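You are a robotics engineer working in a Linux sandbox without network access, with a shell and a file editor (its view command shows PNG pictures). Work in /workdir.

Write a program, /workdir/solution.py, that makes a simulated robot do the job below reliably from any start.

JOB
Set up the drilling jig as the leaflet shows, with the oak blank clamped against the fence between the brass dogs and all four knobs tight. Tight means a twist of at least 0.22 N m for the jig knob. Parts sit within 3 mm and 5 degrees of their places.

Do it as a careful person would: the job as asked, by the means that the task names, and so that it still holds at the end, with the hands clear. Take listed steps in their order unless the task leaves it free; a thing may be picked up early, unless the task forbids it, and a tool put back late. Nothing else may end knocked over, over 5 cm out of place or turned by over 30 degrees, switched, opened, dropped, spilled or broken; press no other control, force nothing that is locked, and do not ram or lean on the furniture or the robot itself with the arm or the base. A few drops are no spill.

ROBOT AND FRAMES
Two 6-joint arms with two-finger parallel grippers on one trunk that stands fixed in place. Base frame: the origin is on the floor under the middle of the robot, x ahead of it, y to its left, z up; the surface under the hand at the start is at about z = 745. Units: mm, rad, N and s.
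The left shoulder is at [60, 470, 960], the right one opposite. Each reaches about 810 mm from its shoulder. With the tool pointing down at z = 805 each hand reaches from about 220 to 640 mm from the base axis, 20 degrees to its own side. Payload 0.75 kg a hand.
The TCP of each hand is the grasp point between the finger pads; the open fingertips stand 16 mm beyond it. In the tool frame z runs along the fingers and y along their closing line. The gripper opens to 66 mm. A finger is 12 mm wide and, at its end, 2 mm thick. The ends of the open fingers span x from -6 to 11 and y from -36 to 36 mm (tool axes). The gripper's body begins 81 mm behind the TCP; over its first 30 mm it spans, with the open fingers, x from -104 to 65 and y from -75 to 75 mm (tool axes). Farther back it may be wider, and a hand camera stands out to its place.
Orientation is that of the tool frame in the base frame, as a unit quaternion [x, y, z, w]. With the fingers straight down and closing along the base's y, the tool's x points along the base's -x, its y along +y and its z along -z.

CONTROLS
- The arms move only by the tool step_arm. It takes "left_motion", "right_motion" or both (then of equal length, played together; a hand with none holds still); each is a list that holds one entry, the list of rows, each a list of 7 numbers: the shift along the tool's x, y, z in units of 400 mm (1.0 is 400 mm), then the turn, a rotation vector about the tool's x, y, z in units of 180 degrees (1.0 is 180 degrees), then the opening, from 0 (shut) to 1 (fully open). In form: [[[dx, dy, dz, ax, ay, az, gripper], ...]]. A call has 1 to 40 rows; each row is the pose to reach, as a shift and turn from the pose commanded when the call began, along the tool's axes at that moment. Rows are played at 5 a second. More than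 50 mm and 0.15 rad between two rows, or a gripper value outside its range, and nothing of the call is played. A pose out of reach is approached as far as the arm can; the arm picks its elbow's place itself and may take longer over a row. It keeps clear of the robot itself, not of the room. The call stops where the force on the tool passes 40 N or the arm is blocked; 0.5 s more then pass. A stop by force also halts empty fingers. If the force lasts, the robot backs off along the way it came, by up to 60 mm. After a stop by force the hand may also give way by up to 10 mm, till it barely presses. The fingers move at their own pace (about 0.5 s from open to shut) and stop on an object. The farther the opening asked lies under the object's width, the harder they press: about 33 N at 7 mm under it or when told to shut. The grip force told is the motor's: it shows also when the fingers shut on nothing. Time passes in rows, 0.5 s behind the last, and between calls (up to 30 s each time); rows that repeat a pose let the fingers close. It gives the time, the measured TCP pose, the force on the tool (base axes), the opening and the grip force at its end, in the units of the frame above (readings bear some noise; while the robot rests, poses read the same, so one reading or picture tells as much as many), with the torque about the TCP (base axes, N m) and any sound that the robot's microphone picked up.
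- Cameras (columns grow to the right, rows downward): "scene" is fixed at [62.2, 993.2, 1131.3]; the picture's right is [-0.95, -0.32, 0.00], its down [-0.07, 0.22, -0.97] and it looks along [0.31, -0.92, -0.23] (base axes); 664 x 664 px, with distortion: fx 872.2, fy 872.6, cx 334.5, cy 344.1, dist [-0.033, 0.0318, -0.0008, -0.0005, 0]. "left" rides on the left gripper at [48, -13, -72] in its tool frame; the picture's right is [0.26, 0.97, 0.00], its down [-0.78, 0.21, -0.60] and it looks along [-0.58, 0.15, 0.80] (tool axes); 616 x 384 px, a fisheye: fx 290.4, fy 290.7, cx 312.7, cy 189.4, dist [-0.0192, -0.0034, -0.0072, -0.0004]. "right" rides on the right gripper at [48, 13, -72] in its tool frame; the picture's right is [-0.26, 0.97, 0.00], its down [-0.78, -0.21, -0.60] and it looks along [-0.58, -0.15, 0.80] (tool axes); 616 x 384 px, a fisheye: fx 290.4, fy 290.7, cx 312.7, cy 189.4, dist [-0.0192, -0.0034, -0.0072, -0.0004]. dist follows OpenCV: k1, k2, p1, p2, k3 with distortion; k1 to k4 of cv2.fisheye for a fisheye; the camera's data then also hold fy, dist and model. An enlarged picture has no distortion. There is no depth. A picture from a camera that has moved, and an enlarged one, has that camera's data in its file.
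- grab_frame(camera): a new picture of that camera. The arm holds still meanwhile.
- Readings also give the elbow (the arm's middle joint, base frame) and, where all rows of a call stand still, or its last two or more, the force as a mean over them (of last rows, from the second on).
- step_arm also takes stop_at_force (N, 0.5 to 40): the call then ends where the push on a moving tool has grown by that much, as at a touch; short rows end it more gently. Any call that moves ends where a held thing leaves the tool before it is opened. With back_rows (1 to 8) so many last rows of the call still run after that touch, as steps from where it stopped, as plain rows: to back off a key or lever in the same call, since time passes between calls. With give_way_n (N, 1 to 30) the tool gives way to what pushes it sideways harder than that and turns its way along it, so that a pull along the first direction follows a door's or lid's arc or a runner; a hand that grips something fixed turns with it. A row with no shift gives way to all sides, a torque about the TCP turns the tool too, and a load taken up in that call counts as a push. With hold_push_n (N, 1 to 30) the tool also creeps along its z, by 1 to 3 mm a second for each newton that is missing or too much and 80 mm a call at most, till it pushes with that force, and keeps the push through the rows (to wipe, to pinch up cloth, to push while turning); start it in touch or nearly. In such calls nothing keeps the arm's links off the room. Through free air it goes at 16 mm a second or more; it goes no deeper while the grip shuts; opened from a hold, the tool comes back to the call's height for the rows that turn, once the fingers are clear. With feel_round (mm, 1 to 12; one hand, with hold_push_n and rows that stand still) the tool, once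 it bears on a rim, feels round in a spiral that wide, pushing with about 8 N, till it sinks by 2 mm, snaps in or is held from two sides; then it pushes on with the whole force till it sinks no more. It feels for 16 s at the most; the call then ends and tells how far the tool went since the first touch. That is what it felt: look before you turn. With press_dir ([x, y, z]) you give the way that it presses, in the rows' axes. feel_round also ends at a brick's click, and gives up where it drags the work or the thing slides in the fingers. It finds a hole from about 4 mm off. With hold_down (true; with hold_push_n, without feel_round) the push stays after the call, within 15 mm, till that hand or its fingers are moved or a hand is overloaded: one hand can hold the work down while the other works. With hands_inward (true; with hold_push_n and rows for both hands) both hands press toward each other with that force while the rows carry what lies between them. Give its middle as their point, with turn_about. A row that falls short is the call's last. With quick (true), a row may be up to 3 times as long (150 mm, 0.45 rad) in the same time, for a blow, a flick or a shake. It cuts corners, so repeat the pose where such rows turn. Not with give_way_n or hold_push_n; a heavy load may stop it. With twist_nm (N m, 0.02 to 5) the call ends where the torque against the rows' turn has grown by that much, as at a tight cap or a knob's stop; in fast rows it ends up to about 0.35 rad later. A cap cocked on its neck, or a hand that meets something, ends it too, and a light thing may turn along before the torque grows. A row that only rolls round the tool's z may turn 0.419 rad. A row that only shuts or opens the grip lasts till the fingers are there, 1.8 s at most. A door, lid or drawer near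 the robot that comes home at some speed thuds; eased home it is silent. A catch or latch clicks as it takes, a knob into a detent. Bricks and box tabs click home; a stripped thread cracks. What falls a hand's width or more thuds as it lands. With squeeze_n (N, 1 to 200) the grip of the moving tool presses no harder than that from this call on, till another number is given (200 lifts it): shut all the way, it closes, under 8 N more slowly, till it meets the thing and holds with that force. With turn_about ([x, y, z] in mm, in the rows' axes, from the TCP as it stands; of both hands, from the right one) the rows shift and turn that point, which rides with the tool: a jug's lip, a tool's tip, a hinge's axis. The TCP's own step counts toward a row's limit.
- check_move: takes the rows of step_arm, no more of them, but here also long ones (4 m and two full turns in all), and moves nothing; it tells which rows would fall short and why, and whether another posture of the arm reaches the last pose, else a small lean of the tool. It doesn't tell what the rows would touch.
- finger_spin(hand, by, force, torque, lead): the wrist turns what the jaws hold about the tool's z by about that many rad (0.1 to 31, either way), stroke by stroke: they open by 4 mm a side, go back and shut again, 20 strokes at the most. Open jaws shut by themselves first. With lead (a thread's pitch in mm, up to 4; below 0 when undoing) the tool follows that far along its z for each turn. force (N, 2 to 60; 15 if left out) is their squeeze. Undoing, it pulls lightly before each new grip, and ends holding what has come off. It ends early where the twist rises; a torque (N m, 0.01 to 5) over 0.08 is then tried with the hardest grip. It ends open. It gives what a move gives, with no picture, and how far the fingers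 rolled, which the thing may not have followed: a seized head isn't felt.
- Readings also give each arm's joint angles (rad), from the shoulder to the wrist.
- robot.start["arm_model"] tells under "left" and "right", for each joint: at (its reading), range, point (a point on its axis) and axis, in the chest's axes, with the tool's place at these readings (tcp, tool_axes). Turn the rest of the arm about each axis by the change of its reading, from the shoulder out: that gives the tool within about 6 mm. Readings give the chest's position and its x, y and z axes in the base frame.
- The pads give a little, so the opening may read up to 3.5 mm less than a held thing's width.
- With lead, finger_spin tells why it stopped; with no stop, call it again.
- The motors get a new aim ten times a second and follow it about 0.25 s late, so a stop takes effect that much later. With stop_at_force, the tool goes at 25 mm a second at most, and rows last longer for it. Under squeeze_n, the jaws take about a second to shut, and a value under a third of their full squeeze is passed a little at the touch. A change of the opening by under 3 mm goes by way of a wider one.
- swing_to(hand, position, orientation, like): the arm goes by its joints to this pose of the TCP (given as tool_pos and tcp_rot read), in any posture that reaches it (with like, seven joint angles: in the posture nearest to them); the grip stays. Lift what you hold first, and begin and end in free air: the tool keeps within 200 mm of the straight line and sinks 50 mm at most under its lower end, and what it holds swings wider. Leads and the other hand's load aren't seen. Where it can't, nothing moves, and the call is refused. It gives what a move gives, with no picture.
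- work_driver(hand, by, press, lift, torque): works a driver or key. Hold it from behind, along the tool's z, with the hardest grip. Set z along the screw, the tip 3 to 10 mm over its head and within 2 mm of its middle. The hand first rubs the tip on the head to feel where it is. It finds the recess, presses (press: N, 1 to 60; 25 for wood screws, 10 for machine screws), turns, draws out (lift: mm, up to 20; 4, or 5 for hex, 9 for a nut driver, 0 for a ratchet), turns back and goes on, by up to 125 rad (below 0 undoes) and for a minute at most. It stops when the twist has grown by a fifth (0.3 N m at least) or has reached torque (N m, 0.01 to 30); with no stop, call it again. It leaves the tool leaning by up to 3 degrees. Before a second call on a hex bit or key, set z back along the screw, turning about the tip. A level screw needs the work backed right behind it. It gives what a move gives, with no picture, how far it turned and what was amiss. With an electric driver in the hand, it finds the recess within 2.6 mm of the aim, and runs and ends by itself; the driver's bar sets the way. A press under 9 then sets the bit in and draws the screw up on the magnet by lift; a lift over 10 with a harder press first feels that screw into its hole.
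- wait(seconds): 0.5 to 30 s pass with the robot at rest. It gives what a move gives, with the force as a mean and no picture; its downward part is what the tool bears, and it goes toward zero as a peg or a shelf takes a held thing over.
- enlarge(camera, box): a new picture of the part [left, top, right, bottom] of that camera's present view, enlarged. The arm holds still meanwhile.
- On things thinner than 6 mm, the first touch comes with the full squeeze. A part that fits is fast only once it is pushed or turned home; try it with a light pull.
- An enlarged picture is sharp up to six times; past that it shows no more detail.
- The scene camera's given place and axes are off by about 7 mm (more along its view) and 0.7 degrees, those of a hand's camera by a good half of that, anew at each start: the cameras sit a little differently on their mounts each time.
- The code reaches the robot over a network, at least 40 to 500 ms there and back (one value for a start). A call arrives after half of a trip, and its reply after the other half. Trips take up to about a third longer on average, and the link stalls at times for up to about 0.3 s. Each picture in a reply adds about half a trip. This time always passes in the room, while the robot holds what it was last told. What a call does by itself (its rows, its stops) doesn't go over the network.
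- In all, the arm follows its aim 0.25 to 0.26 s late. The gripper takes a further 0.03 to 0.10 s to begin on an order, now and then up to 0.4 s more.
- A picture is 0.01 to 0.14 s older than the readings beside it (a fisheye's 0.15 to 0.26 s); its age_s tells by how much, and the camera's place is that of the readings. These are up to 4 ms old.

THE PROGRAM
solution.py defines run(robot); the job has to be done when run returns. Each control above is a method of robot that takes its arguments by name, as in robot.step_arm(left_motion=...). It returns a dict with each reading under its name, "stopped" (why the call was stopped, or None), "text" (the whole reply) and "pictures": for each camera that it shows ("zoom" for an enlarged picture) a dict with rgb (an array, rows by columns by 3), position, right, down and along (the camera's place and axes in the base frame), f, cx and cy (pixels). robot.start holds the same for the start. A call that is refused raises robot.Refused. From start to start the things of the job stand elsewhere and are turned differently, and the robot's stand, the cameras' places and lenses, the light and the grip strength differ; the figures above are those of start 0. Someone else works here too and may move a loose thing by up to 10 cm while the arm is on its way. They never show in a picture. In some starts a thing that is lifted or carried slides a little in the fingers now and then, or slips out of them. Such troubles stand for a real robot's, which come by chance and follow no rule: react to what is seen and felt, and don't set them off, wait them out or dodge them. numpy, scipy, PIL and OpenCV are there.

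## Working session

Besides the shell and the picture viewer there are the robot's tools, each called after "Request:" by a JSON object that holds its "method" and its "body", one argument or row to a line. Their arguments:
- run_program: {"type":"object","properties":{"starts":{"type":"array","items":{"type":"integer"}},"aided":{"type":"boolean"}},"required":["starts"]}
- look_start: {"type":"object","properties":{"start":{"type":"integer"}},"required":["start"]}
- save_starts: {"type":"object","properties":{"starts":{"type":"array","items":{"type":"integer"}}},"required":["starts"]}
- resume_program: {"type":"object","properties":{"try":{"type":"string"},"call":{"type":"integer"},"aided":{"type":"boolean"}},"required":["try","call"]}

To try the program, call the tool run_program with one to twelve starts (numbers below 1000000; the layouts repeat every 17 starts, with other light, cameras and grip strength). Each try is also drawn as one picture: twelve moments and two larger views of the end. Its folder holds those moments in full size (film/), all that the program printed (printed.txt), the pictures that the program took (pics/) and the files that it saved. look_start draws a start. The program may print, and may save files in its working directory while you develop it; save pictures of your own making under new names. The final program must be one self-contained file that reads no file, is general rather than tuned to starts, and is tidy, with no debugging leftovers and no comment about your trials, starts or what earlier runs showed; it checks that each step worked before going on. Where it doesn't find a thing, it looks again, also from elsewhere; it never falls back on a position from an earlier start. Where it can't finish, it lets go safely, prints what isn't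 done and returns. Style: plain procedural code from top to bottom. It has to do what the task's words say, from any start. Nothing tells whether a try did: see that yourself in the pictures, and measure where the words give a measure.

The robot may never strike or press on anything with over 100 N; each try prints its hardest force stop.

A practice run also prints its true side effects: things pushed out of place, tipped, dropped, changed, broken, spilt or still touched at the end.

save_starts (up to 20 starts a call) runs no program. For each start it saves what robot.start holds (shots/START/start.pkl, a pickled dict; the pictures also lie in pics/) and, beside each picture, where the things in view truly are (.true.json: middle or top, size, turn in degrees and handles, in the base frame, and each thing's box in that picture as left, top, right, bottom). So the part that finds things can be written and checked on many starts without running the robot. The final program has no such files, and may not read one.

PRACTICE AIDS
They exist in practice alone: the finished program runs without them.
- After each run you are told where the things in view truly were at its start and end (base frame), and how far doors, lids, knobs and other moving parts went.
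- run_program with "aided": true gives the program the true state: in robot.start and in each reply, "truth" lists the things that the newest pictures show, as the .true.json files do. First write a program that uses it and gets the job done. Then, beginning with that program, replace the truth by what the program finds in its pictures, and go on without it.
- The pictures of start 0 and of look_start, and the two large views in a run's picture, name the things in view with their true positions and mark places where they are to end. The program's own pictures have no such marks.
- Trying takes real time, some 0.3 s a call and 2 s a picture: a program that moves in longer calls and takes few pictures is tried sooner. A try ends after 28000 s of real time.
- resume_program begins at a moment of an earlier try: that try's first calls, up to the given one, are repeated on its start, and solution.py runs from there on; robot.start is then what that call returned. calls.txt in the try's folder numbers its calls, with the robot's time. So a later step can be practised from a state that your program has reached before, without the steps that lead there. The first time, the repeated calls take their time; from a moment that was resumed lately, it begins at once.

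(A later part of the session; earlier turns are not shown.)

```bash
cd /workdir; cat src/p3.py src/p4.py
```

```text
# ---------------------------------------------------------------- clearance and travel

MAP_LOW, MAP_SIZE = np.array([50, -950]), (1700, 900)


def block(low, high, step):
    """Points on the faces of a box."""
    grid = np.stack(np.meshgrid(*[np.linspace(a, b, int((b - a) / step) + 2) for a, b in zip(low, high)]), -1).reshape(-1, 3)
    return grid[np.any(np.isclose(grid, low) | np.isclose(grid, high), 1)]


def finger_points():
    slices = []
    for z in np.r_[np.arange(16, -30, -2.0), np.arange(-30, -63, -4.0)]:
        x0, x1, y0, y1 = (np.interp(-z, -FINGER[:, 0], FINGER[:, k]) for k in range(1, 5))
        ring = block((x0, y0, 0), (x1, y1, 9), 4)
        slices.append(ring[np.isclose(ring[:, 2], 3)] * [1, 1, 0] + z * Z)
    return np.vstack(slices)


ONE_FINGER = finger_points()
BODY = np.vstack([block((-22, -75, -111), (22, 75, -68), 10), block((22, -26, -111), (65, 26, -81), 9),
                  block((38, -25, -90), (60, 25, -68), 7), block((-104, -30, -125), (-22, 30, -81), 10),
                  block((-38, -40, -240), (38, 40, -111), 14)])


def fingers(opening):
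    one = ONE_FINGER + opening / 2 * Y
    return np.vstack([one, one * [1, -1, 1]])


def solid_corners(solid):
    x, y, half_x, half_y, bottom, top = solid
    if half_y:
        rim = np.array([[-1, -1], [1, -1], [1, 1], [-1, 1]]) * [half_x, half_y]
    else:
        rim = half_x * np.c_[np.cos(np.arange(16) * np.pi / 8), np.sin(np.arange(16) * np.pi / 8)]
    return np.vstack([np.c_[rim + [x, y], np.full(len(rim), z)] for z in (bottom, top)])


def part_points(kind):
    shape = SHAPES[kind]
    return np.vstack([shape['edges'][:, :3]] + [solid_corners(solid) for solid in shape['solids']])


def things(*left_out):
    """Kind and pose of the plate and of every part that lies somewhere known."""
    return [(p['kind'], p['pose']) for p in [WORLD['plate']] + PARTS
            if p['pose'] is not None and not any(p is other for other in left_out)]


def raise_map(heights, corners, z):
    hull = cv2.convexHull((corners[:, :2] - MAP_LOW).astype(np.float32))[:, 0]
    x0, y0 = np.maximum(hull.min(0).astype(int) - 1, 0)
    x1, y1 = np.maximum(hull.max(0).astype(int) + 2, 0)
    window = heights[y0:y1, x0:x1]
    if window.size:
        inside = np.zeros(window.shape, np.uint8)
        cv2.fillConvexPoly(inside, np.round((hull - [x0, y0]) * 16).astype(np.int32), 1, shift=4)
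        np.maximum(window, inside * np.float32(z), out=window)


def height_map(items, leaflet=True):
    """How high the room reaches over each square millimetre, with the given things in it."""
    heights = np.full(MAP_SIZE, TABLE, np.float32)
    heights[:, :170 - MAP_LOW[0]] = 840
    (x0, y0), (x1, y1) = WORLD['mat']
    raise_map(heights, np.array([[x0, y0], [x1, y0], [x1, y1], [x0, y1]]), MAT)
    for rise in range(0, 280 * leaflet, 10):
        foot, middle = x1 + 5 + 0.55 * rise, (y0 + y1) / 2
        raise_map(heights, np.array([[x, middle + y] for x in (foot, foot + 200) for y in (-230, 230)]), TABLE + rise + 10)
    for kind, T in items:
        for solid in SHAPES[kind]['solids']:
            corners = apply(T, solid_corners(solid))
            raise_map(heights, corners, corners[:, 2].max())
    return heights


def widened(heights, margin):
    return cv2.dilate(heights, cv2.getStructuringElement(cv2.MORPH_ELLIPSE, (2 * margin + 1,) * 2))


def headroom(heights, points):
    cells = np.clip(np.round(points[:, :2] - MAP_LOW).astype(int), 0, np.array(MAP_SIZE[::-1]) - 1)
    return float((points[:, 2] - heights[cells[:, 1], cells[:, 0]]).min())


def joints_near(h, T):
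    """Joints for T, or for the nearest pose towards the shoulder that the arm reaches."""
    back = (SHOULDER[h] - T[:3, 3]) * [1, 1, 0]
    for distance in (0, 4, 8, 14, 20, 30, 45):
        q = joints_for(h, shifted(T, back / length(back) * distance))
        if q is not None:
            return q
    return None


def moving_points(h):
    arm = ARMS[h]
    points = [fingers(arm['opening'])[::4], BODY[::2]]
    if arm['held']:
        points.append(apply(arm['held']['grip'], part_points(arm['held']['kind'])))
    return np.vstack(points)


def travel(h, goal, opening=None):
    """Rise as far as the way needs, swing across by the joints and sink onto the goal pose."""
    arm, other = ARMS[h], 'left' if h == 'right' else 'right'
    if not ARMS[other]['parked']:
        park(other)
    arm['parked'] = False
    return cross(h, goal, opening)


def cross(h, goal, opening=None):
    arm = ARMS[h]
    heights, points, start = widened(height_map(things()), 12), moving_points(h), true_pose(h)
    last, route = joints_near(h, goal), None
    if last is None:
        return False
    lowest = min(start[2, 3], goal[2, 3])
    for level in lowest + np.arange(0, 260, 15):
        up, down = (joints_near(h, shifted(T, max(level - T[2, 3], 0) * Z)) for T in (start, goal))
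        if up is None or down is None:
            continue
        route = [up, down, last]
        count = int(np.abs(down - up).max() / 0.04) + 2
        if all(headroom(heights, apply(true_pose(h, up + (down - up) * s), points)) > 14 for s in np.linspace(0, 1, count)):
            break
    route = [q for q, before in zip(route or [last], [arm['q']] + (route or [])) if np.abs(q - before).max() > 0.002]
    arrived = not route or not drive(h, route, 26.0 if arm['held'] else 38.0, opening, rest=2)['stopped']
    if arm['adrift']:
        resync(h, arm['command'])
    return arrived


def busy_hand():
    return 'left' if ARMS['right']['parked'] else 'right'


def park(h):
    side = np.sign(SHOULDER[h][1])
    cross(h, hand_pose([300, side * 440, 990], -side * 10 * DEG))
    ARMS[h]['parked'] = True


# ---------------------------------------------------------------- calibration

USUAL_ERRORS = np.array([0.04] * 6 + [4.0] * 3 + [0.007] * 3 + [5.0] * 3 + [0.007] * 3)


def viewpoint(h, target, distance, yaw, tilt, roll=0.0):
    """The tool pose from which the camera sees the target in the free space above the fingers."""
    T = hand_pose(target, yaw, tilt, roll)
    side = 13 * np.sign(-SHOULDER[h][1])
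    return T @ pose(-(LENS + side * Y) - distance * np.array([-0.33, -side * 0.007, 0.94]))


def bearing(h, point):
    return np.arctan2(point[1] - SHOULDER[h][1], point[0] - SHOULDER[h][0])


def add_sighting(view, found):
    relative = inv(view['camera']) @ found['pose']
    back = inv(relative)
    carry = np.block([[back[:3, :3], np.cross(back[:3, 3], back[:3, :3].T).T], [np.zeros((3, 3)), back[:3, :3]]])
    noise = carry @ np.diag([0.15] * 3 + [0.0005] * 3) ** 2 @ carry.T
    covariance = found['covariance'] + noise
    arm = ARMS[view['hand']]
    arm['sightings'].append((view['q'], arm['lens'] @ relative, np.linalg.cholesky(np.linalg.inv(covariance)).T))


def adopt(unknowns):
    """Take on values for the plate's place and heading and, in units of their usual size, the errors of both arms."""
    WORLD['plate']['pose'] = pose([*unknowns[:2], MAT], rot(unknowns[2] * Z))
    for h, errors in zip(ARMS, unknowns[3:].reshape(2, 18)):
        set_errors(h, errors * USUAL_ERRORS)


def misfits(unknowns):
    """How unusual these values are, and how far each sighting of the plate differs from what they predict."""
    adopt(unknowns)
    back, rows = inv(WORLD['plate']['pose']), [unknowns[3:]]
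    for h, arm in ARMS.items():
        for q, relative, root in arm['sightings']:
            D = back @ true_pose(h, q) @ arm['mount'] @ relative
            rows.append(root @ np.r_[D[:3, 3], cv2.Rodrigues(D[:3, :3])[0].ravel()])
    return np.concatenate(rows)


def solve_errors():
    """Find the errors of both arms, and the plate's place, that explain all sightings of the plate."""
    plate = WORLD['plate']['pose']
    unknowns = np.concatenate([[*plate[:2, 3], heading(plate)]] + [arm['errors'] / USUAL_ERRORS for arm in ARMS.values()])
    for _ in range(3):
        now = misfits(unknowns)
        J = np.array([(misfits(unknowns + 1e-3 * step) - now) / 1e-3 for step in np.eye(len(unknowns))]).T
        unknowns = unknowns - np.linalg.lstsq(J, now, rcond=None)[0]
    WORLD['misfit'] = np.linalg.norm(misfits(unknowns)[36:].reshape(-1, 6), axis=1)  # dev
    adopt(unknowns)


def calibration_poses(h, count):
    """Reachable, clear and widely differing poses from which an arm's camera sees the plate."""
    random = np.random.default_rng(1)
    centre = apply(WORLD['plate']['pose'], [0, 0, 30])
    heights, points = widened(height_map(things()), 25), moving_points(h)
    options = []
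    for _ in range(2500):
        target = centre + random.uniform([-50, -70, 0], [30, 70, 0])
        T = viewpoint(h, target, random.uniform(190, 380), bearing(h, centre) + random.uniform(-100, 100) * DEG,
                      random.uniform(-30, 48) * DEG, random.uniform(-28, 28) * DEG)
        q = joints_for(h, T, 0.08)
        if q is not None and 900 < T[2, 3] < 1060 and T[0, 3] > 260 and abs(q[3]) < 1.2 and headroom(heights, apply(T, points)) > 55:
            options.append((q, T))
    weight, chosen = np.array([3, 2, 1.5, 1.2, 1.5, 0.8]), [ARMS[h]['q']]
    poses = []
    while options and len(poses) < count:
        q, T = options.pop(int(np.argmax([min(length((q - c) * weight) for c in chosen) for q, _ in options])))
        chosen.append(q)
        poses.append((q, T))
    return poses


def calibrate(h, count):
    arm, views = ARMS[h], []
    poses = calibration_poses(h, count)
    while poses:
        travel(h, poses.pop(int(np.argmin([np.abs(q - arm['q']).max() for q, _ in poses])))[1])
        view = look(h)
        found = fit('plate', WORLD['plate']['pose'], [view], (15, 15, 15, 3, 3, 3), (16, 10, 6, 4, 3, 2, 2), by_colour=3)
        if found['match'] < 0.7:
            found = search_plate(view)
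        if found and found['good'] > 60:
            add_sighting(view, found)
            solve_errors()
        views.append(view)
    print('calibrated', h, len(arm['sightings']), WORLD['misfit'])  # dev
    return views


def inspect(h, target, distance, yaw=0.0, steepest=-15):
    """Go where the camera sees the target from about that far, as steeply as the reach allows, and look."""
    heights, points = widened(height_map(things()), 12), moving_points(h)
    for tilt in range(steepest, 46, 10):
        for turn in (0, 0.5, 1):
            T = viewpoint(h, target, distance, yaw + turn * wrap(bearing(h, target) - yaw), tilt * DEG)
            if joints_for(h, T, 0.03) is not None and headroom(heights, apply(T, points)) > 20:
                travel(h, T)
                return look(h)
    return None


def views_of(targets, distance, yaw=0.0, steepest=-15):
    """Look at each target, with the nearer hand or else the other."""
    views = []
    for target in targets:
        near, far = ('left', 'right') if target[1] > 0 else ('right', 'left')
        views.append(inspect(near, target, distance, yaw, steepest) or inspect(far, target, distance, yaw, steepest))
    return [view for view in views if view]


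# ---------------------------------------------------------------- finding things

MAT_HALF = np.array([170.0, 400.0])
TABLE_BEYOND = np.array([[-45.0, -75.0], [70.0, 340.0]])
STOCK = {'fence': 1, 'blank': 1, 'insert': 1, 'arm': 2, 'dog': 2, 'post': 2, 'knob': 4, 'washer': 4}


def learn_tint(h, views):
    """The mat's colour in one camera, taken from all round the plate."""
    band = apply(WORLD['plate']['pose'], [[x, side * y, 0] for x in range(-200, 100, 10) for y in (175, 240, 310) for side in (-1, 1)])
    colours = []
    for view in views:
        uv = project(view, band)
        colours.append(sample(view['rgb'], uv)[sample(view['clear'], uv) > 0])
    ARMS[h]['tint'] = np.median(np.vstack(colours), 0).astype(np.float32)


def measure_mat(views):
    low, high = WORLD['mat'] + [[-120], [120]]
    green, count = from_above(views, 'mat', MAT, low, high, 3)
    green = np.where(count > 0.02, green, 0.4).astype(np.float32)
    for _, x, y, _ in peaks(green, MAT_HALF[0] - 3, MAT_HALF[1] - 3, [0.0], low, 3, 12, 1, 0.2):
        WORLD['mat'] = np.array([x, y]) + [-MAT_HALF, MAT_HALF]


def rests(kind):
    """The ways a part can lie on a level surface: its pose about the middle of its footprint, the
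    footprint's half sizes (the second is 0 where it is round) and its height."""
    solids = np.array(SHAPES[kind]['solids'])
    ways = [(pose(), solids[:, 2].max(), solids[:, 3].max(), solids[:, 5].max())]
    if kind == 'washer':
        return [(pose(8 * Z), 12, 0, 18)] + ways
    for turn in {'dog': [90 * Y, 55 * Y], 'post': [90 * Y, 55 * Y, 125 * Y], 'knob': [90 * Y, 50 * Y, 180 * Y]}.get(kind, [90 * X]):
        points = SHAPES[kind]['edges'][:, :3] @ rot(turn * DEG).T
        low, high = points.min(0), points.max(0)
        half = (high - low) / 2
        ways.append((pose(half[2] * Z - (low + high) / 2, rot(turn * DEG)), half[0], half[1] * (kind != 'knob'), 2 * half[2]))
    return ways


def middle_of(kind, T):
    return apply(T, SHAPES[kind]['solids'][-1][5] / 2 * Z)


def overlaps(kind, point, others):
    """Whether a part with its middle at the point would have to overlap one of the others."""
    for other, T in others:
        _, _, half_x, half_y, _, top = np.array(SHAPES[other]['solids']).max(0)
        x, y, z = apply(inv(T), point)
        if other not in ('plate', 'strip') and (other != 'washer' or kind == 'washer'):
            if abs(x) < half_x + 5 and abs(y) < (half_y or half_x) + 5 and -12 < z < top + 10 * (other == 'washer'):
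                return True
    return False


def best_views(kind, T, views, count):
    def worth(view):
        uv = project(view, apply(T, SHAPES[kind]['edges'][::3, :3]))
        return (sample(mask_for(view, kind), uv) > 0).mean() / length(view['camera'][:3, 3] - T[:3, 3])
    return [view for view in sorted(views, key=worth)[::-1][:count] if worth(view) > 0]


def filled(kind, T, views, others):
    """How much of the part's supposed picture has its colour."""
    points = np.vstack([solid_corners(solid) for solid in SHAPES[kind]['solids']])
    centre = points.mean(0)
    points = apply(T, np.vstack([centre + (points - centre) * share for share in (0.45, 0.6, 0.75)]))
    values, others = [], [other for other in others if other[0] != 'plate' or kind != 'inlay']
    for view in views:
        uv = project(view, points)
        seen = (sample(mask_for(view, kind), uv) > 0) & ~shadowed(points, view['camera'][:3, 3], others)
        values += list(sample(likeness(view, kind), uv)[seen])
    return float(np.mean(values)) if values else 0.0


def belief(kind, match, fill):
    """How sure a find is, from the shares of its edges and of its colour that are there.
    A vivid colour tells much; bare steel may show none."""
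    sure = match * min(1.0, fill / 0.45) + 0.15 * (kind in ('dog', 'post', 'arm')) * ramp(fill, 0.5, 0.75)
    return max(sure, (match - 0.12) * (kind == 'washer'))


def try_place(kind, start, views, others):
    """Fit a part from a rough pose: lying level, or else leaning on something.
    A washer is so small that a slight lean cannot be told from the views' errors."""
    size = 290 / min(length(view['camera'][:3, 3] - start[:3, 3]) for view in views)
    level, leaning, half = (15, 15, 0.7, 0.4, 0.4, 15), (15, 15, 6, 15, 15, 15), np.ptp(part_points(kind), axis=0) / 2
    tips = [about(start[:3, 3], np.r_[0, 0, min(0.45, 12 / half[1 - k]) * half[1 - k], sign * min(0.45, 12 / half[1 - k]) * start[:3, k]]) @ start
            for k in (0, 1) for sign in (-1, 1) if abs(start[2, 2]) > 0.9]
    best = dict(score=-1.0)
    for T, spread, enough in [(start, level, 1.0), (start, leaning, 0.85)] + [(T, leaning, 0.7) for T in tips]:
        for by_colour in (3, 0) if kind == 'washer' else (3,):
            if best['score'] < enough and (len(views) > 1 or spread is level):
                found = fit(kind, T, views, spread, (max(10, 8 * size), 7, 5, 3, 3, 2, 2)[1 - by_colour // 3:], others, by_colour=by_colour)
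                found['score'] = found['match'] * min(1, found['good'] / 25, 0.4 + 2 * found['seen']) - 0.06 * (spread is leaning)
                if kind == 'washer':
                    eyes = apply(inv(found['pose']), [view['camera'][:3, 3] for view in views])
                    found['score'] *= ramp((eyes[:, 2] / np.linalg.norm(eyes, axis=1)).max(), 0.4, 0.65)
                    if found['pose'][2, 2] > 0.94 and abs(found['pose'][2, 3] - start[2, 3]) < 4.5:
                        found['pose'] = pose([*found['pose'][:2, 3], start[2, 3]])
                best = max(best, found, key=lambda f: f['score'])
    return best


def jiggle(kind, found, views, others, floor):
    """Refit an unclear find from many poses round it that touch the floor."""
    random, points = np.random.default_rng(0), part_points(kind)
    found['score'] -= 0.015 * max(0, abs(apply(found['pose'], points)[:, 2].min() - floor) - 3)
    for _ in range(30):
        T = found['pose'] @ spin(random.uniform(0, SHAPES[kind]['period']))
        T = about(middle_of(kind, T), random.normal(0, [5, 5, 0, 0.2, 0.2, 0.2])) @ T
        T = shifted(T, (floor - apply(T, points)[:, 2].min()) * Z)
        other = fit(kind, T, views, (5, 5, 0.7, 10, 10, 10), (6, 5, 3, 3, 2, 2), others)
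        other['score'] = other['match'] * min(1, other['good'] / 25, 0.4 + 2 * other['seen']) - 0.06
        found = max(found, other, key=lambda f: f['score'])
    return found


def likely_places(kind, views, z, half_x, half_y, low, high):
    """Places and headings on the level z where the colours suit a footprint, or the edges a washer."""
    yaws = np.arange(0, np.pi / 2 if half_x == half_y else np.pi, min(0.3, 8 / half_x)) if half_y else [0.0]
    found = peaks(from_above(views, kind, z, low, high, 2)[0], half_x, half_y, yaws, low, 2, 6, STOCK[kind] + 3, 0.22)
    if kind == 'washer':
        found += peaks(ring_map(views, z, low, high, 1.25), 1, 0, yaws, low, 1.25, 6, 14, 0.33)
    return [place[1:] for place in found]


def look_alikes(kind, rest):
    """The turns of a resting part that its footprint does not tell apart."""
    if kind == 'knob':
        return np.arange(2 if abs(rest[2, 2]) > 0.9 else 12) * np.pi / 6
    return (0, np.pi) if kind == 'arm' or (kind in ('dog', 'post') and rest[2, 2] < 0.9) else (0,)


def search(kind, views, low, high, levels, most):
    """Parts of a kind that lie at about these levels within a rectangle and are not known yet, the surest first."""
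    others, candidates = things(), []
    ground = height_map(others if kind == 'washer' else [(p['kind'], p['pose']) for p in [WORLD['plate']] + mounted()], kind == 'washer')
    lowest, usual = -widened(-ground, 8), int(kind == 'washer' and len(levels) > 1)
    for level, (way, (rest, half_x, half_y, height)) in product(levels, enumerate(rests(kind))):
        for x, y, yaw in likely_places(kind, views, level + height / 2, half_x, half_y, low, high):
            floor = -headroom(ground, np.array([[x, y, 0]]))
            middle = np.array([x, y, floor + height / 2])
            taken = others + [(kind, T) for score, T, _ in candidates if score > 0.85]
            if abs(floor - level) > 17 or overlaps(kind, middle, taken):
                continue
            starts = [pose([x, y, floor], rot((yaw + turn) * Z)) @ rest for turn in look_alikes(kind, rest)]
            near = best_views(kind, starts[0], views, 3)
            if not near:
                continue
            found = max((try_place(kind, start, near, others) for start in starts), key=lambda f: f['score'])
            if kind == 'knob' and len(near) > 1 and 0.3 < found['score'] < 0.7 and filled(kind, found['pose'], near, others) > 0.4:
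                found = jiggle(kind, found, near, others, floor)
            T = shifted(found['pose'], np.clip(-1 - headroom(lowest, apply(found['pose'], part_points(kind))), 0, 5) * Z)
            doubts = sum(k == kind and length(p - middle_of(kind, T)) < 12 for k, p in WORLD['refuted'])
            candidates.append((found['score'] * 0.8 ** doubts * (1 if way == usual else 0.95 - 0.1 * usual), T, near))
    chosen = []
    for _ in range(most):
        scores = [dict(score=belief(kind, score, filled(kind, T, near, others)), pose=T) for score, T, near in candidates
                  if not overlaps(kind, middle_of(kind, T), others)]
        if scores:
            chosen.append(max(scores, key=lambda found: found['score']))
            others.append((kind, chosen[-1]['pose']))
    return chosen


def mounted():
    return [part for part in PARTS if part['home'] is not None]


def loose(kind):
    return [part for part in PARTS if part['kind'] == kind and part['pose'] is not None and part['home'] is None]


def missing(kind):
    """The parts of a kind that are neither in a hand nor at a known place."""
    return [p for p in PARTS if p['kind'] == kind and p['pose'] is None and not any(arm['held'] is p for arm in ARMS.values())]


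def locate(kinds, views, bounds, least, levels=(MAT - 3,)):
    """Give the missing parts the places that the views show within the bounds; says whether none is missing then."""
    bounds = np.clip(bounds, *(WORLD['mat'] + TABLE_BEYOND))
    for kind in kinds:
        parts = missing(kind)
        for part, found in zip(parts, search(kind, views, *bounds, levels, len(parts)) if parts and views else []):
            print('  found', kind, found['pose'][:3, 3], 'tilt %.0f score %.2f' % (np.degrees(np.arccos(min(1, found['pose'][2, 2]))), found['score']))  # dev
            if found['score'] > least:
                part['pose'] = found['pose']
    return not any(missing(kind) for kind in kinds)


def add_strips():
    """The washers lie in pairs on thin strips of wood, which the fingers have to miss."""
    washers = [part['pose'][:3, 3] for part in loose('washer')]
    for k, a in enumerate(washers):
        for b in washers[:k]:
            if length(a - b) < 85:
                PARTS.append(new_part('strip', pose([*(a + b)[:2] / 2, MAT], rot(np.arctan2(*(a - b)[1::-1]) * Z))))


def new_part(kind, T=None):
    """Home: its pose in the plate's frame once it is mounted. Failed: the grasps that did not work on it.
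    Pushes: the ways in which it was nudged."""
    return dict(kind=kind, pose=T, home=None, failed=[], staged=0, pushes=[])


def round_the_plate(offsets):
    return [np.r_[WORLD['plate']['pose'][:2, 3] + offset, MAT] for offset in offsets]


def first_survey():
    return views_of(round_the_plate([(70, 300), (-70, 300), (-200, 300), (-200, 70), (-200, -100), (-190, -340), (-50, -380), (90, -340)]), 290)


def second_survey():
    return views_of(round_the_plate([(40, -420), (-130, -420), (-130, -240), (40, -220), (-20, 0), (-170, -10), (-140, 220), (30, 220),
                                     (40, 390), (-140, 390)]), 250, 0.3)


def side_survey():
    return views_of(round_the_plate([(100, 470), (-30, 470), (-170, 470), (-170, 630), (-30, 630), (100, 630)]), 270, -0.3)


def look_for(kind, last=None):
    """Seek a missing part: round the place where it was last, then all over the mat, then beside it."""
    levels, count, views = (MAT - 3, MAT + 30, MAT + 48, MAT + 66), len(missing(kind)), []
    if last is not None:
        centre = np.r_[last[:2, 3], MAT]
        for yaw, offsets in ((0.0, [(-20, 45, 0), (20, -45, 0)]), (0.5, [(70, 60, 0), (-80, 60, 0), (-80, -60, 0), (70, -60, 0)])):
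            views += views_of(centre + offsets, 250, yaw)
            reach = 135 + np.array(SHAPES[kind]['solids'])[:, 2].max()
            locate([kind], views, centre[:2] + [[-reach], [reach]], 0.6, levels)
            if len(missing(kind)) < count:
                break
    for survey, margin, least in ((first_survey, 90, 0.6), (second_survey, 90, 0.53), (side_survey, 400, 0.48)):
        if len(missing(kind)) == count:
            views += survey()
            locate([kind], views, WORLD['mat'] + [[-margin], [margin]], least, levels)
    WORLD['log'] += [('search', view, 'plate', WORLD['plate'].copy()) for view in views]  # dev
    return len(missing(kind)) < count
```

```bash
cd /workdir; cat src/p5.py; cat src/p7.py
```

```text
# ---------------------------------------------------------------- choosing grasps

# width between the pads; heights of the fingertips and of the pads' contact in the part's frame (fingertips
# that are higher than the contact go on down till they scrape the ground); places along the part
HOLDS = {
    'insert': dict(width=50, depths=[(10, 14)], along=[0]),
    'fence': dict(width=28, depths=[(12, 24), (20, 28)], along=[0, 15, 30]),
    'blank': dict(width=50, depths=[(7, 12.5)], along=[0, 15, 30]),
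    'arm': dict(width=24, depths=[(2.5, 8), (6.5, 10.5)], along=[-12, -30, 10, 30]),
    'dog': dict(width=19, depths=[(23, 31)], along=[0]),
    'post': dict(width=16, depths=[(21, 28)], along=[0]),
    'washer': dict(width=24, depths=[(-3, 1), (2.5, 1)], along=[0]),
    'knob': dict(width=37, depths=[(9, 17)], along=[0]),
}
TILTS = (0, 8, 15, 22, 30, 37, 45, -10, -20, -30, -45)
MARGINS = {10: 0.0, 6: 0.5, 3: 1.5, 1: 3.5}
EASY = 4.4
FIRST_TURN = 40 * DEG


def grasp_at(along, yaw, tilt, tip, contact):
    """The tool's pose in a part's frame, with the lowest corner of the fingertips at the height tip."""
    corner = 5.2 * abs(np.sin(tilt))
    back = max((contact - tip - corner) / np.cos(tilt), 1.5)
    height = tip + corner + back * np.cos(tilt)
    return hand_pose([along, 0, height], yaw, tilt) @ pose([-2.6, 0, back - 16])


def grasps(kind):
    """Ways to hold a part: a cost, the tool's pose in the part's frame, the width between the
    pads and whether the hold is exact enough to put the part in."""
    hold, options = HOLDS[kind], []
    _, _, half_x, half_y, _, top = SHAPES[kind]['solids'][-1]
    for k, (tip, contact) in enumerate(hold['depths']):
        for n, along in enumerate(hold['along']):
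            for yaw in {'arm': (0, np.pi), 'knob': (np.pi / 6,)}.get(kind, (0,)):
                for tilt in TILTS:
                    G = grasp_at(along if kind == 'arm' else -along * np.sign(tilt), yaw, tilt * DEG, tip, contact)
                    if kind == 'knob' and not tilt:
                        G[:2, 3] = 0
                    if tip > contact:
                        G[0, 3] += np.clip(tilt / 8, -3.5, 3.5)
                    body = apply(G, BODY)
                    over = (np.abs(body[:, 0]) < half_x + 8) & (np.abs(body[:, 1]) < (half_y or half_x) + 8)
                    if (tilt or not along or kind == 'arm') and not np.any(over & (body[:, 2] < top + 7)):
                        cost = (6 if kind == 'washer' else 0.8) * k + (0.4 if kind == 'arm' else 1.0) * n + (abs(tilt) / 18) ** 1.5 + (tilt < 0) * 0.3
                        options.append(dict(cost=cost, pose=G, width=hold['width'], exact=True, scrapes=tip > contact))
    return options + [dict(cost=cost, pose=G, width=width, exact=False) for cost, G, width in rough_grasps(kind)]


def rough_grasps(kind):
    """Cost, pose and width of the holds that only serve to set a part down anew: where it lies on its side,
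    leans on something or is hard to reach."""
    _, _, half_x, half_y, _, top = SHAPES[kind]['solids'][-1]
    if kind in ('dog', 'post'):
        return [(2.0, hand_pose([0, 0, 22], 0, tilt * DEG) @ pose([-2.6, 0, -11]), HOLDS[kind]['width'])
                for tilt in (-110, -90, -70, 70, 90, 110)]
    if kind == 'knob':
        return ([(2.5, hand_pose([0, 0, 17], 0, tilt * DEG) @ pose([-2.6, 0, -9]), 41) for tilt in range(-135, 136, 15)]
                + [(2.5, hand_pose([0, 0, 5], yaw, tilt * DEG) @ pose([-2.6, 0, -13]), 21) for tilt in (128, 135, 142) for yaw in (0, np.pi / 6)])
    options, aside = [], min(0.6 * half_x, 30)
    for roll, along, yaw, tilt in product(np.array([-90, -35, -15, -7, 0, 7, 15, 35, 90]) * DEG, (0, -aside, aside),
                                          (0, np.pi)[:1 + (kind == 'arm')], (0, 0.35, -0.35)):
        held = min(top, 16) if abs(roll) < 0.5 else top
        width = 2 * half_y * np.cos(roll) + held * abs(np.sin(roll))
        depth = 3 - half_y / 2 if abs(roll) > 1 else 3 + abs(roll) * 3
        G = pose([along, 0, top - held / 2], rot(roll * X)) @ hand_pose([0, 0, 0], yaw, tilt) @ pose([-2.6, 0, depth - 16])
        if abs(roll) < 0.5:
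            G = shifted(G, (top - (held - 2 if roll else 6) - apply(G, fingers(width + 4))[:, 2].min()) * Z)
        options.append((3.0 + abs(along) / 30 + abs(tilt), G, width))
    return options * bool(half_y)


GRASPS = {kind: grasps(kind) for kind in HOLDS}


def variants(kind, T, any_turn=False):
    """The poses that look the same as T, or that serve as well."""
    period = 0 if any_turn else SHAPES[kind]['period']
    if not period:
        level = np.cross(T[:3, 2], Z)
        if length(level) > 0.3:
            T = T @ spin(np.arctan2(-level @ T[:3, 0], level @ T[:3, 1]))
        period = np.pi / 12
    return [T @ spin(k * period) for k in range(round(2 * np.pi / period))]


def clearance_maps(items):
    heights = height_map(items)
    return {margin: widened(heights, margin) for margin in MARGINS}


def crowding(maps, T, opening):
    """A cost for how near the hand at T comes to its surroundings; infinite where it does not fit."""
    room = headroom(maps[6], apply(T, BODY))
    if room < 4:
        return np.inf
    tips = apply(T, fingers(opening))
    for margin, cost in MARGINS.items():
        if headroom(maps[margin], tips) > 0.5:
            return cost + max(0, 14 - room) / 8
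    return np.inf


def strain(h, T):
    """A cost for the arm's posture at T; infinite where it does not reach with some play."""
    q = joints_for(h, T, 0.03) if T[2, 2] < -0.5 and abs(T[2, 1]) < 0.85 else None
    if q is None or joints_for(h, shifted(T, 45 * Z)) is None:
        return np.inf
    return 3 * max(0, 0.85 - q[2]) + 4 * abs(T[2, 1]) + 20 * max(0, abs(T[2, 1]) - 0.68) + 0.15 * abs(q[5]) + 2 * max(0, abs(q[5]) - 2.7) + 0.3 * abs(q[3])


def holds_at(kind, T, maps, keys=None, turn=0.0):
    """For each hand and grasp that works on a part at T, and on through a turn, the cost and the look-alike pose to use."""
    options, alike = {}, variants(kind, T, bool(turn))
    for h, k in keys or [(h, k) for h in ARMS for k in range(len(GRASPS[kind]))]:
        grasp, best = GRASPS[kind][k], np.inf
        for cost, V in sorted(((strain(h, V @ grasp['pose']), V) for V in alike), key=lambda option: option[0]):
            if cost >= best:
                break
            cost += crowding(maps, V @ grasp['pose'], grasp['width'] + 4)
            if turn:
                end = V @ spin(turn) @ grasp['pose']
                cost = max(cost, strain(h, end) + crowding(maps, end, grasp['width'] + 4))
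            if cost < best and (not turn or abs(joints_for(h, end)[5] - joints_for(h, V @ grasp['pose'])[5]) < 2):
                best, options[h, k] = cost, (cost, V)
    return options


def effort(kind, holds):
    """The cost of the easiest of these holds."""
    return min((GRASPS[kind][k]['cost'] + cost for (_, k), (cost, _) in holds.items()), default=np.inf)


def carry_plan(part, sources, targets):
    """The cheapest grasp that works at both ends of a carry."""
    plans = [dict(cost=GRASPS[part['kind']][k]['cost'] + cost + targets[h, k][0] + 1.5 * part['failed'].count((h, k)),
                  part=part, hand=h, key=(h, k), grasp=GRASPS[part['kind']][k], source=source, target=targets[h, k][1])
             for (h, k), (cost, source) in sources.items() if (h, k) in targets]
    return min(plans, key=lambda plan: plan['cost'], default=dict(cost=np.inf))


def free_spots(kind, rest, maps, count):
    """Places on the mat or the plate with room for a part that rests so, spread evenly."""
    low, high = WORLD['mat']
    footing = apply(rest, part_points(kind))[::3] * [1, 1, 0]
    period = 2 * np.pi if rest[2, 2] < 0.5 else min(SHAPES[kind]['period'], np.pi) * bool(SHAPES[kind]['solids'][0][3])
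    places = [[x, y, MAT] for x in np.arange(low[0] + 25, high[0] - 24, 15) for y in np.arange(low[1] + 25, high[1] - 24, 15)]
    if kind == 'insert':
        places += list(apply(WORLD['plate']['pose'], [[-68, 0, 30], [-62, -112, 30], [-62, 112, 30]]))
    spots = []
    for place in places:
        for yaw in np.arange(0, period + 0.01, np.pi / 6):
            T = pose(place, rot(yaw * Z))
            points = apply(T, footing)
            if headroom(maps[10], points) > -1 and np.all(points[:, :2] > low + 4) and np.all(points[:, :2] < high - 4):
                spots.append(T)
    chosen, apart = [], np.full(len(spots), np.inf)
    turns = 2 * np.pi / (period or 1)
    marks = np.array([[*T[:3, 3] * [1, 1, 9], 70 * np.cos(turns * heading(T)), 70 * np.sin(turns * heading(T))] for T in spots])
    for _ in range(min(count, len(spots))):
        chosen.append(int(apart.argmax()))
        apart = np.minimum(apart, np.linalg.norm(marks - marks[chosen[-1]], axis=1))
    return [spots[k] for k in chosen]


def leaning(kind, roll):
    """A bar's pose on one long edge, from which it falls flat when let go."""
    half_y = SHAPES[kind]['solids'][0][3]
    return pose([0, np.sign(roll) * half_y * (np.cos(roll) - 1), half_y * abs(np.sin(roll))], rot(roll * X))


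def staging_plan(part, sources, targets, maps):
    """Set a part down where it can be taken anew: by the other hand, or the right way up."""
    kind, plans = part['kind'], []
    _, _, _, half_y, _, top = SHAPES[kind]['solids'][0]
    steepest = min(np.arctan(2 * half_y / top) - 4 * DEG, 50 * DEG)
    rolls = [0] if any(GRASPS[kind][k]['exact'] for _, k in sources) or not half_y else np.linspace(-steepest, steepest, 5)
    for spot in free_spots(kind, pose(), maps, 60):
        onward = carry_plan(new_part(kind), holds_at(kind, spot, maps, list(targets)), targets)['cost']
        for roll in rolls if onward < np.inf else ():
            first = carry_plan(part, sources, holds_at(kind, spot @ leaning(kind, roll), maps, list(sources)))
            plans.append(dict(first, cost=0.6 * first['cost'] + onward + 2, lands=spot))
    if kind in ('dog', 'post', 'knob') and part['pose'][2, 2] < 0.5 and all(plan['cost'] > 14 for plan in plans):
        rest = rests(kind)[1][0]
        for spot in free_spots(kind, rest, maps, 60):
            there = holds_at(kind, spot @ rest, maps)
            onward = carry_plan(new_part(kind), there, holds_at(kind, spot, maps, list(there)))['cost'] if there else np.inf
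            first = carry_plan(part, sources, there)
            plans.append(dict(first, cost=0.6 * first['cost'] + onward + 6, lands=spot @ rest))
    return min(plans, key=lambda plan: plan['cost'], default=dict(cost=np.inf))


def seats(kind, goal, maps):
    """The holds that are exact enough to put a part in at its goal."""
    exact = [(h, k) for h in ARMS for k, grasp in enumerate(GRASPS[kind]) if grasp['exact']]
    return holds_at(kind, goal, maps, exact, -FIRST_TURN * (kind == 'knob'))


def plan_for(part, goal):
    """Carry a part to its goal with one grasp if that is easy, or else by way of another place."""
    kind, maps = part['kind'], clearance_maps(things(part))
    sources, targets = holds_at(kind, part['pose'], maps), seats(kind, goal, maps)
    best = carry_plan(part, sources, targets)
    if best['cost'] > (50 if kind == 'washer' else EASY) and sources and targets:
        staged = staging_plan(part, sources, targets, maps)
        if staged['cost'] + 2 * part['staged'] < best['cost']:
            return staged
    return best


# ---------------------------------------------------------------- pushing with the fingertips

PRESS_POINTS = {'insert': [(0, 0, 18), (12, 12, 18), (-12, -12, 18), (-12, 12, 18), (12, -12, 18)], 'fence': [(-95, 0, 36), (95, 0, 36)],
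                'arm': [(-24, 0, 14)], 'dog': [(0, 0, 40)], 'post': [(0, 0, 45)]}


def fingertip_plan(maps, places):
    """The cost, the hand, and its pose about its shut fingertips, that reaches all these places most easily."""
    options = [(max(strain(h, shifted(G, place)) for place in places) + (abs(tilt) / 18) ** 1.5, h, G)
               for h, yaw, tilt in product(ARMS, range(0, 360, 15), TILTS) for G in [grasp_at(0, yaw * DEG, tilt * DEG, 0, 0)]]
    best = (np.inf, None, None)
    for cost, h, G in sorted(options, key=lambda option: option[0]):
        if cost < best[0]:
            best = min(best, (cost + max(crowding(maps, shifted(G, place), 0) for place in places), h, G), key=lambda option: option[0])
    return best


def press(part, top, proud):
    """Press a point of a part down by proud, and on with a few newtons; returns the hand used."""
    _, h, G = fingertip_plan(clearance_maps(things(part)), [top + 3 * Z])
    if h is None:
        raise GaveUp('no hand can press it home')
    T, tip = shifted(G, top), inv(G)[:3, 3]
    if travel(h, shifted(T, 25 * Z), 0):
        poise(h, T, tip, 6, 5.0)
        line_up(h, T, tip, 1.0, 0.1)
        dab(h, T, tip, 0.017 + min(proud, 10) / 500)
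        print('  pressed', h, 'proud %.1f' % proud, gap(T, true_pose(h))[:3], WORLD['robot'].log[-1]['r'][h + '_ft_force'])  # dev
        withdraw(h)
    return h


def rear_of(part, way, level):
    """The point at this level behind a part's middle from which it is pushed along the way."""
    middle = middle_of(part['kind'], part['pose'])
    return np.r_[middle[:2], level] + way * ((apply(part['pose'], part_points(part['kind'])) - middle) @ way).min()


def shove(part, way, level, distance):
    """Push a part along the way with the shut fingertips at this level; returns the hand used."""
    rear = rear_of(part, way, level)
    _, h, G = fingertip_plan(clearance_maps(things(part)), [rear + 3 * Z + s * way for s in (-12, distance)])
    if h is None:
        raise GaveUp('no hand can push it')
    tips = apply(G, fingers(0))
    bulge = (tips[tips[:, 2] < apply(part['pose'], part_points(part['kind']))[:, 2].max() - level] @ way).max()
    start = shifted(G, rear - (7 + bulge) * way)
    if travel(h, shifted(start, 35 * Z), 0):
        poise(h, start, inv(G)[:3, 3], 5, 6.0)
        dab(h, start, inv(G)[:3, 3], 0.0)
        move_to(h, shifted(G, rear + (distance - bulge) * way - 1.5 * Z), 3.0, free=False)
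        print('  pushed', h, 'tilt %.0f' % np.degrees(np.arccos(-G[2, 2])), 'by %.1f' % distance, apply(true_pose(h) @ inv(G), bulge * way) - rear, WORLD['robot'].log[-1]['r'][h + '_ft_force'])  # dev
        move_to(h, shifted(true_pose(h), 3 * Z - 9 * way), 5.0, free=False)
        move_to(h, shifted(true_pose(h), 60 * Z), 13.0)
        set_fingers(h, FULL_OPENING)
    return h


def nudge(part):
    """Push a part that is hard to grasp to where there is more room; says whether that was possible."""
    kind, maps, options = part['kind'], clearance_maps(things(part)), [(np.inf, 0 * X, 0, 0)]
    points = apply(part['pose'], part_points(kind))
    bottom, top, overlap = points[:, 2].min(), points[:, 2].max(), min(0, headroom(height_map(things(part)), points))
    long_axis = part['pose'][:3, 2 if kind in ('dog', 'post') and abs(part['pose'][2, 2]) < 0.5 else 0]
    for turn, distance in product(np.arange(0, 360, 90 if np.ptp(points[:, :2], axis=0).max() > 50 else 30), (20, 35)):
        way = rot((np.arctan2(long_axis[1], long_axis[0]) + turn * DEG) * Z) @ X
        rear = rear_of(part, way, 0.0)
        ground = -headroom(maps[6], np.array([rear - 12 * way, rear - 5 * way]))
        level = min(max(ground + 2, bottom + 5), top - 3)
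        if level > ground - 2 and all(headroom(maps[1], points + s * way) > overlap - 3.5 for s in range(5, distance + 6, 5)):
            cost = effort(kind, holds_at(kind, shifted(part['pose'], distance * way), maps))
            cost = min(cost, 16 + 3 * (headroom(maps[10], points + distance * way) < -3.5))
            cost += distance / 30 + 2 * sum(way @ earlier > 0.9 for earlier in part['pushes'])
            options.append((cost + fingertip_plan(maps, [rear + (level + 3) * Z + s * way for s in (-12, distance)])[0], way, level, distance))
    cost, way, level, distance = min(options, key=lambda option: option[0])
    part['pushes'].append(way)
    print('nudge', kind, cost, way, level, distance)  # dev
    if cost < np.inf:
        shove(part, way, level, distance)
        lose(part, shifted(part['pose'], distance * way))
    return cost < np.inf


# ---------------------------------------------------------------- knobs

PITCH, LOBE = 1.25, np.pi / 3
KNOB_OPENING, KNOB_SQUEEZE, KNOB_TWIST = 58.0, 14.0, 0.42
FREE_RUN = 33.5


def arc(h, K, G, start, end):
    """Joint targets that turn the hand, at G on a knob, round the knob's axis in K."""
    count = int(abs(end - start) / (0.39 if G[2, 2] < -0.99999999 else 0.135)) + 1
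    return joints_along(h, [K @ spin(start + (end - start) * (k + 1) / count) @ G for k in range(count)])


def start_thread(h, seat_of):
    """Set the knob on its stud and turn it a little; it has caught the thread when it cannot be lifted."""
    part = ARMS[h]['held']
    for attempt in range(3):
        if attempt:
            shoulder(h, -0.015, 3.0)
            poise(h, seat_of(True) @ inv(part['grip']), part['grip'][:3, 3], 10, 15.0)
        if not find_way_in(h, seat_of, *FITS['knob']['stages'][0]):
            return False
        seat, K, G = seat_of(False), shifted(held_pose(h), -5 * Z), inv(part['grip'])
        for k in range(3):
            drive(h, arc(h, K, G, -FIRST_TURN * k / 3, -FIRST_TURN * (k + 1) / 3), 40.0, free=False)
        if height_over(h, seat) < -7:
            seat = seat_of(True)
        low = height_over(h, seat)
        print('  turned', gap(seat, held_pose(h)) * [1, 1, 1, 57, 57, 57], WORLD['robot'].log[-1]['r'][h + '_ft_force'])  # dev
        shoulder(h, -0.014)
        print('  pulled', gap(seat, held_pose(h)) * [1, 1, 1, 57, 57, 57], WORLD['robot'].log[-1]['r'][h + '_ft_force'])  # dev
        if holding(h) and low > -7.5 and height_over(h, seat) < min(low + 3, 0):
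            return True
    return False


def stroke_plan(part):
    """The hand and grasp that turn a knob farthest at a time, and the knob's headings between which they can."""
    maps, options = clearance_maps(things(part)), []
    K, step = pose(part['pose'][:3, 3]), 5 * DEG
    for h, grasp in product(ARMS, GRASPS['knob']):
        poses = [K @ spin(k * step) @ grasp['pose'] for k in range(72)]
        joints = [joints_for(h, T, 0.05) if grasp['exact'] and strain(h, T) < np.inf else None for T in poses]
        free = [q is not None and q[2] > 0.62 and crowding(maps, shifted(T, -7 * Z), KNOB_OPENING) < 2 for q, T in zip(joints, poses)]
        run = 0
        for k in range(1, 144):
            here, before = k % 72, (k - 1) % 72
            run = run + 1 if free[here] and free[before] and np.abs(joints[here] - joints[before]).max() < 0.3 else 0
            if run * step > LOBE / 2:
                options.append((4.5 / (run * step) + 0.4 * grasp['cost'], h, grasp['pose'], (k - run) * step, k * step))
    if not options:
        raise GaveUp('no hand can turn the knob')
    return min(options, key=lambda option: option[0])[1:]


def take_knob(h, K, G, start, end, squeeze):
    """Open the fingers, carry them round the knob from one heading to another and shut them on it."""
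    arm, targets = ARMS[h], arc(h, K, G, start, end)
    commands = lead(h, arm['q'], targets, np.inf)[0]
    send(h, [arm['q'] + arm['lag'][:, 0]] * 2 * (arm['opening'] == 0) + commands, KNOB_OPENING)
    for _ in range(3):
        if length(gap(true_pose(h), K @ spin(end) @ G)[:3]) > 3:
            drive(h, targets[-1:], 4.0)
    set_fingers(h, 0, 4, squeeze_n=squeeze)


def turn_knob(h, K, G, start, end, **options):
    """Turn the held knob; returns the heading reached and the twist that the knob withstands there."""
    arm = ARMS[h]
    commands = lead(h, arm['q'], arc(h, K, G, start, end), np.inf)[0]
    reply = send(h, commands + commands[-1:], **options)
    middle, along = (start + end) / 2, true_pose(h)[:3, 2]
    reached = middle + wrap(heading(true_pose(h) @ inv(G)) - middle)
    print('  stroke %.0f of %.0f' % (np.degrees(start - reached), np.degrees(start - end)), gap(K @ spin(reached), true_pose(h) @ inv(G))[:3], 'w', arm['width'], 'tq %.2f' % (np.dot(reply[h + '_torque'], along) / along[2]), 'F', reply[h + '_ft_force'])  # dev
    return reached, np.dot(reply[h + '_torque'], along) / along[2]


def inch_knob(h, K, G, angle, end):
    """Turn the held knob in small steps until it withstands enough twist or its lobes part the fingers."""
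    narrowest, felt = ARMS[h]['width'], 0.0
    while angle > end + 0.03 and felt < KNOB_TWIST and 31 < ARMS[h]['width'] < narrowest + 3:
        goal = max(angle - (0.17 if felt < 0.22 else 0.08), end)
        angle, felt = goal, turn_knob(h, K, G, angle, goal)[1]
        narrowest = min(narrowest, ARMS[h]['width'])
    return angle, felt


def see_knob(h, part):
    """The knob's place and heading as seen from between the open fingers, or None."""
    found = see_at(part, part['home'], look(h))
    if not found['sure']:
        return None
    part['home'] = pose([*part['home'][:2, 3], found['pose'][2, 3]], rot(heading(found['pose']) * Z))
    move_plate(WORLD['plate']['pose'])
    return pose(found['world'][:3, 3]), heading(found['world'])


def tighten(part, home):
    """Screw a started knob down: in long strokes while it surely runs free, then in small steps, so that the
    twist never grows enough to drag the plate. It is tight when it sits on its seat and withstands enough twist."""
    h, G, low, high = stroke_plan(part)
    print('tighten', h, 'tilt %.0f window %.0f' % (np.degrees(np.arccos(-G[2, 2])), np.degrees(high - low)), 'call', WORLD['robot'].n)  # dev
    K, angle = pose(part['pose'][:3, 3]), high
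    if not travel(h, shifted(K @ spin(angle) @ G, 35 * Z), KNOB_OPENING):
        return False
    seen, tight, turned, squeeze = see_knob(h, part), False, 0.0, KNOB_SQUEEZE
    if seen:
        move_to(h, seen[0] @ spin(angle) @ G, 7.0)
    while seen and not tight and turned < 55:
        K, phase = seen
        part['free'] = min(part['free'], (part['home'][2, 3] - home[2, 3]) / PITCH * 2 * np.pi - 1.5)
        if part['free'] > 0.7:
            for _ in range(2 if high - low > 4 else 4):
                take_knob(h, K, G, angle, high, KNOB_SQUEEZE)
                angle, felt = turn_knob(h, K, G, high, max(low, high - part['free']), twist_nm=0.25)
                step = max(high - angle, 0.3)
                K, turned = shifted(K, -step / (2 * np.pi) * PITCH * Z), turned + step
                part['free'] = (part['free'] - step) * (felt < 0.3)
                if part['free'] <= 0.7 or step < high - low - 0.3:
                    break
            felt = 0.0
        else:
            start = high - (high - phase) % LOBE if (high - phase) % LOBE < high - low - 0.2 else high
            take_knob(h, K, G, angle, start, squeeze)
            angle, felt = inch_knob(h, K, G, start, low)
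            turned += max(start - angle, 1.0)
            squeeze = min(squeeze + 4 * (angle > low + 0.03), 26)
        set_fingers(h, KNOB_OPENING, 2)
        seen = see_knob(h, part)
        tight = bool(seen) and part['home'][2, 3] - home[2, 3] < 2 and felt >= KNOB_TWIST
        print('   above %.1f' % (part['home'][2, 3] - home[2, 3]), seen and 'slip %.0f' % np.degrees(wrap(seen[1] - angle, LOBE)), 'turned %.1f free %.1f' % (turned, part['free']), 'TIGHT' * int(tight))  # dev
    set_fingers(h, KNOB_OPENING, 1, squeeze_n=200)
    withdraw(h)
    overview(h)
    return tight
```

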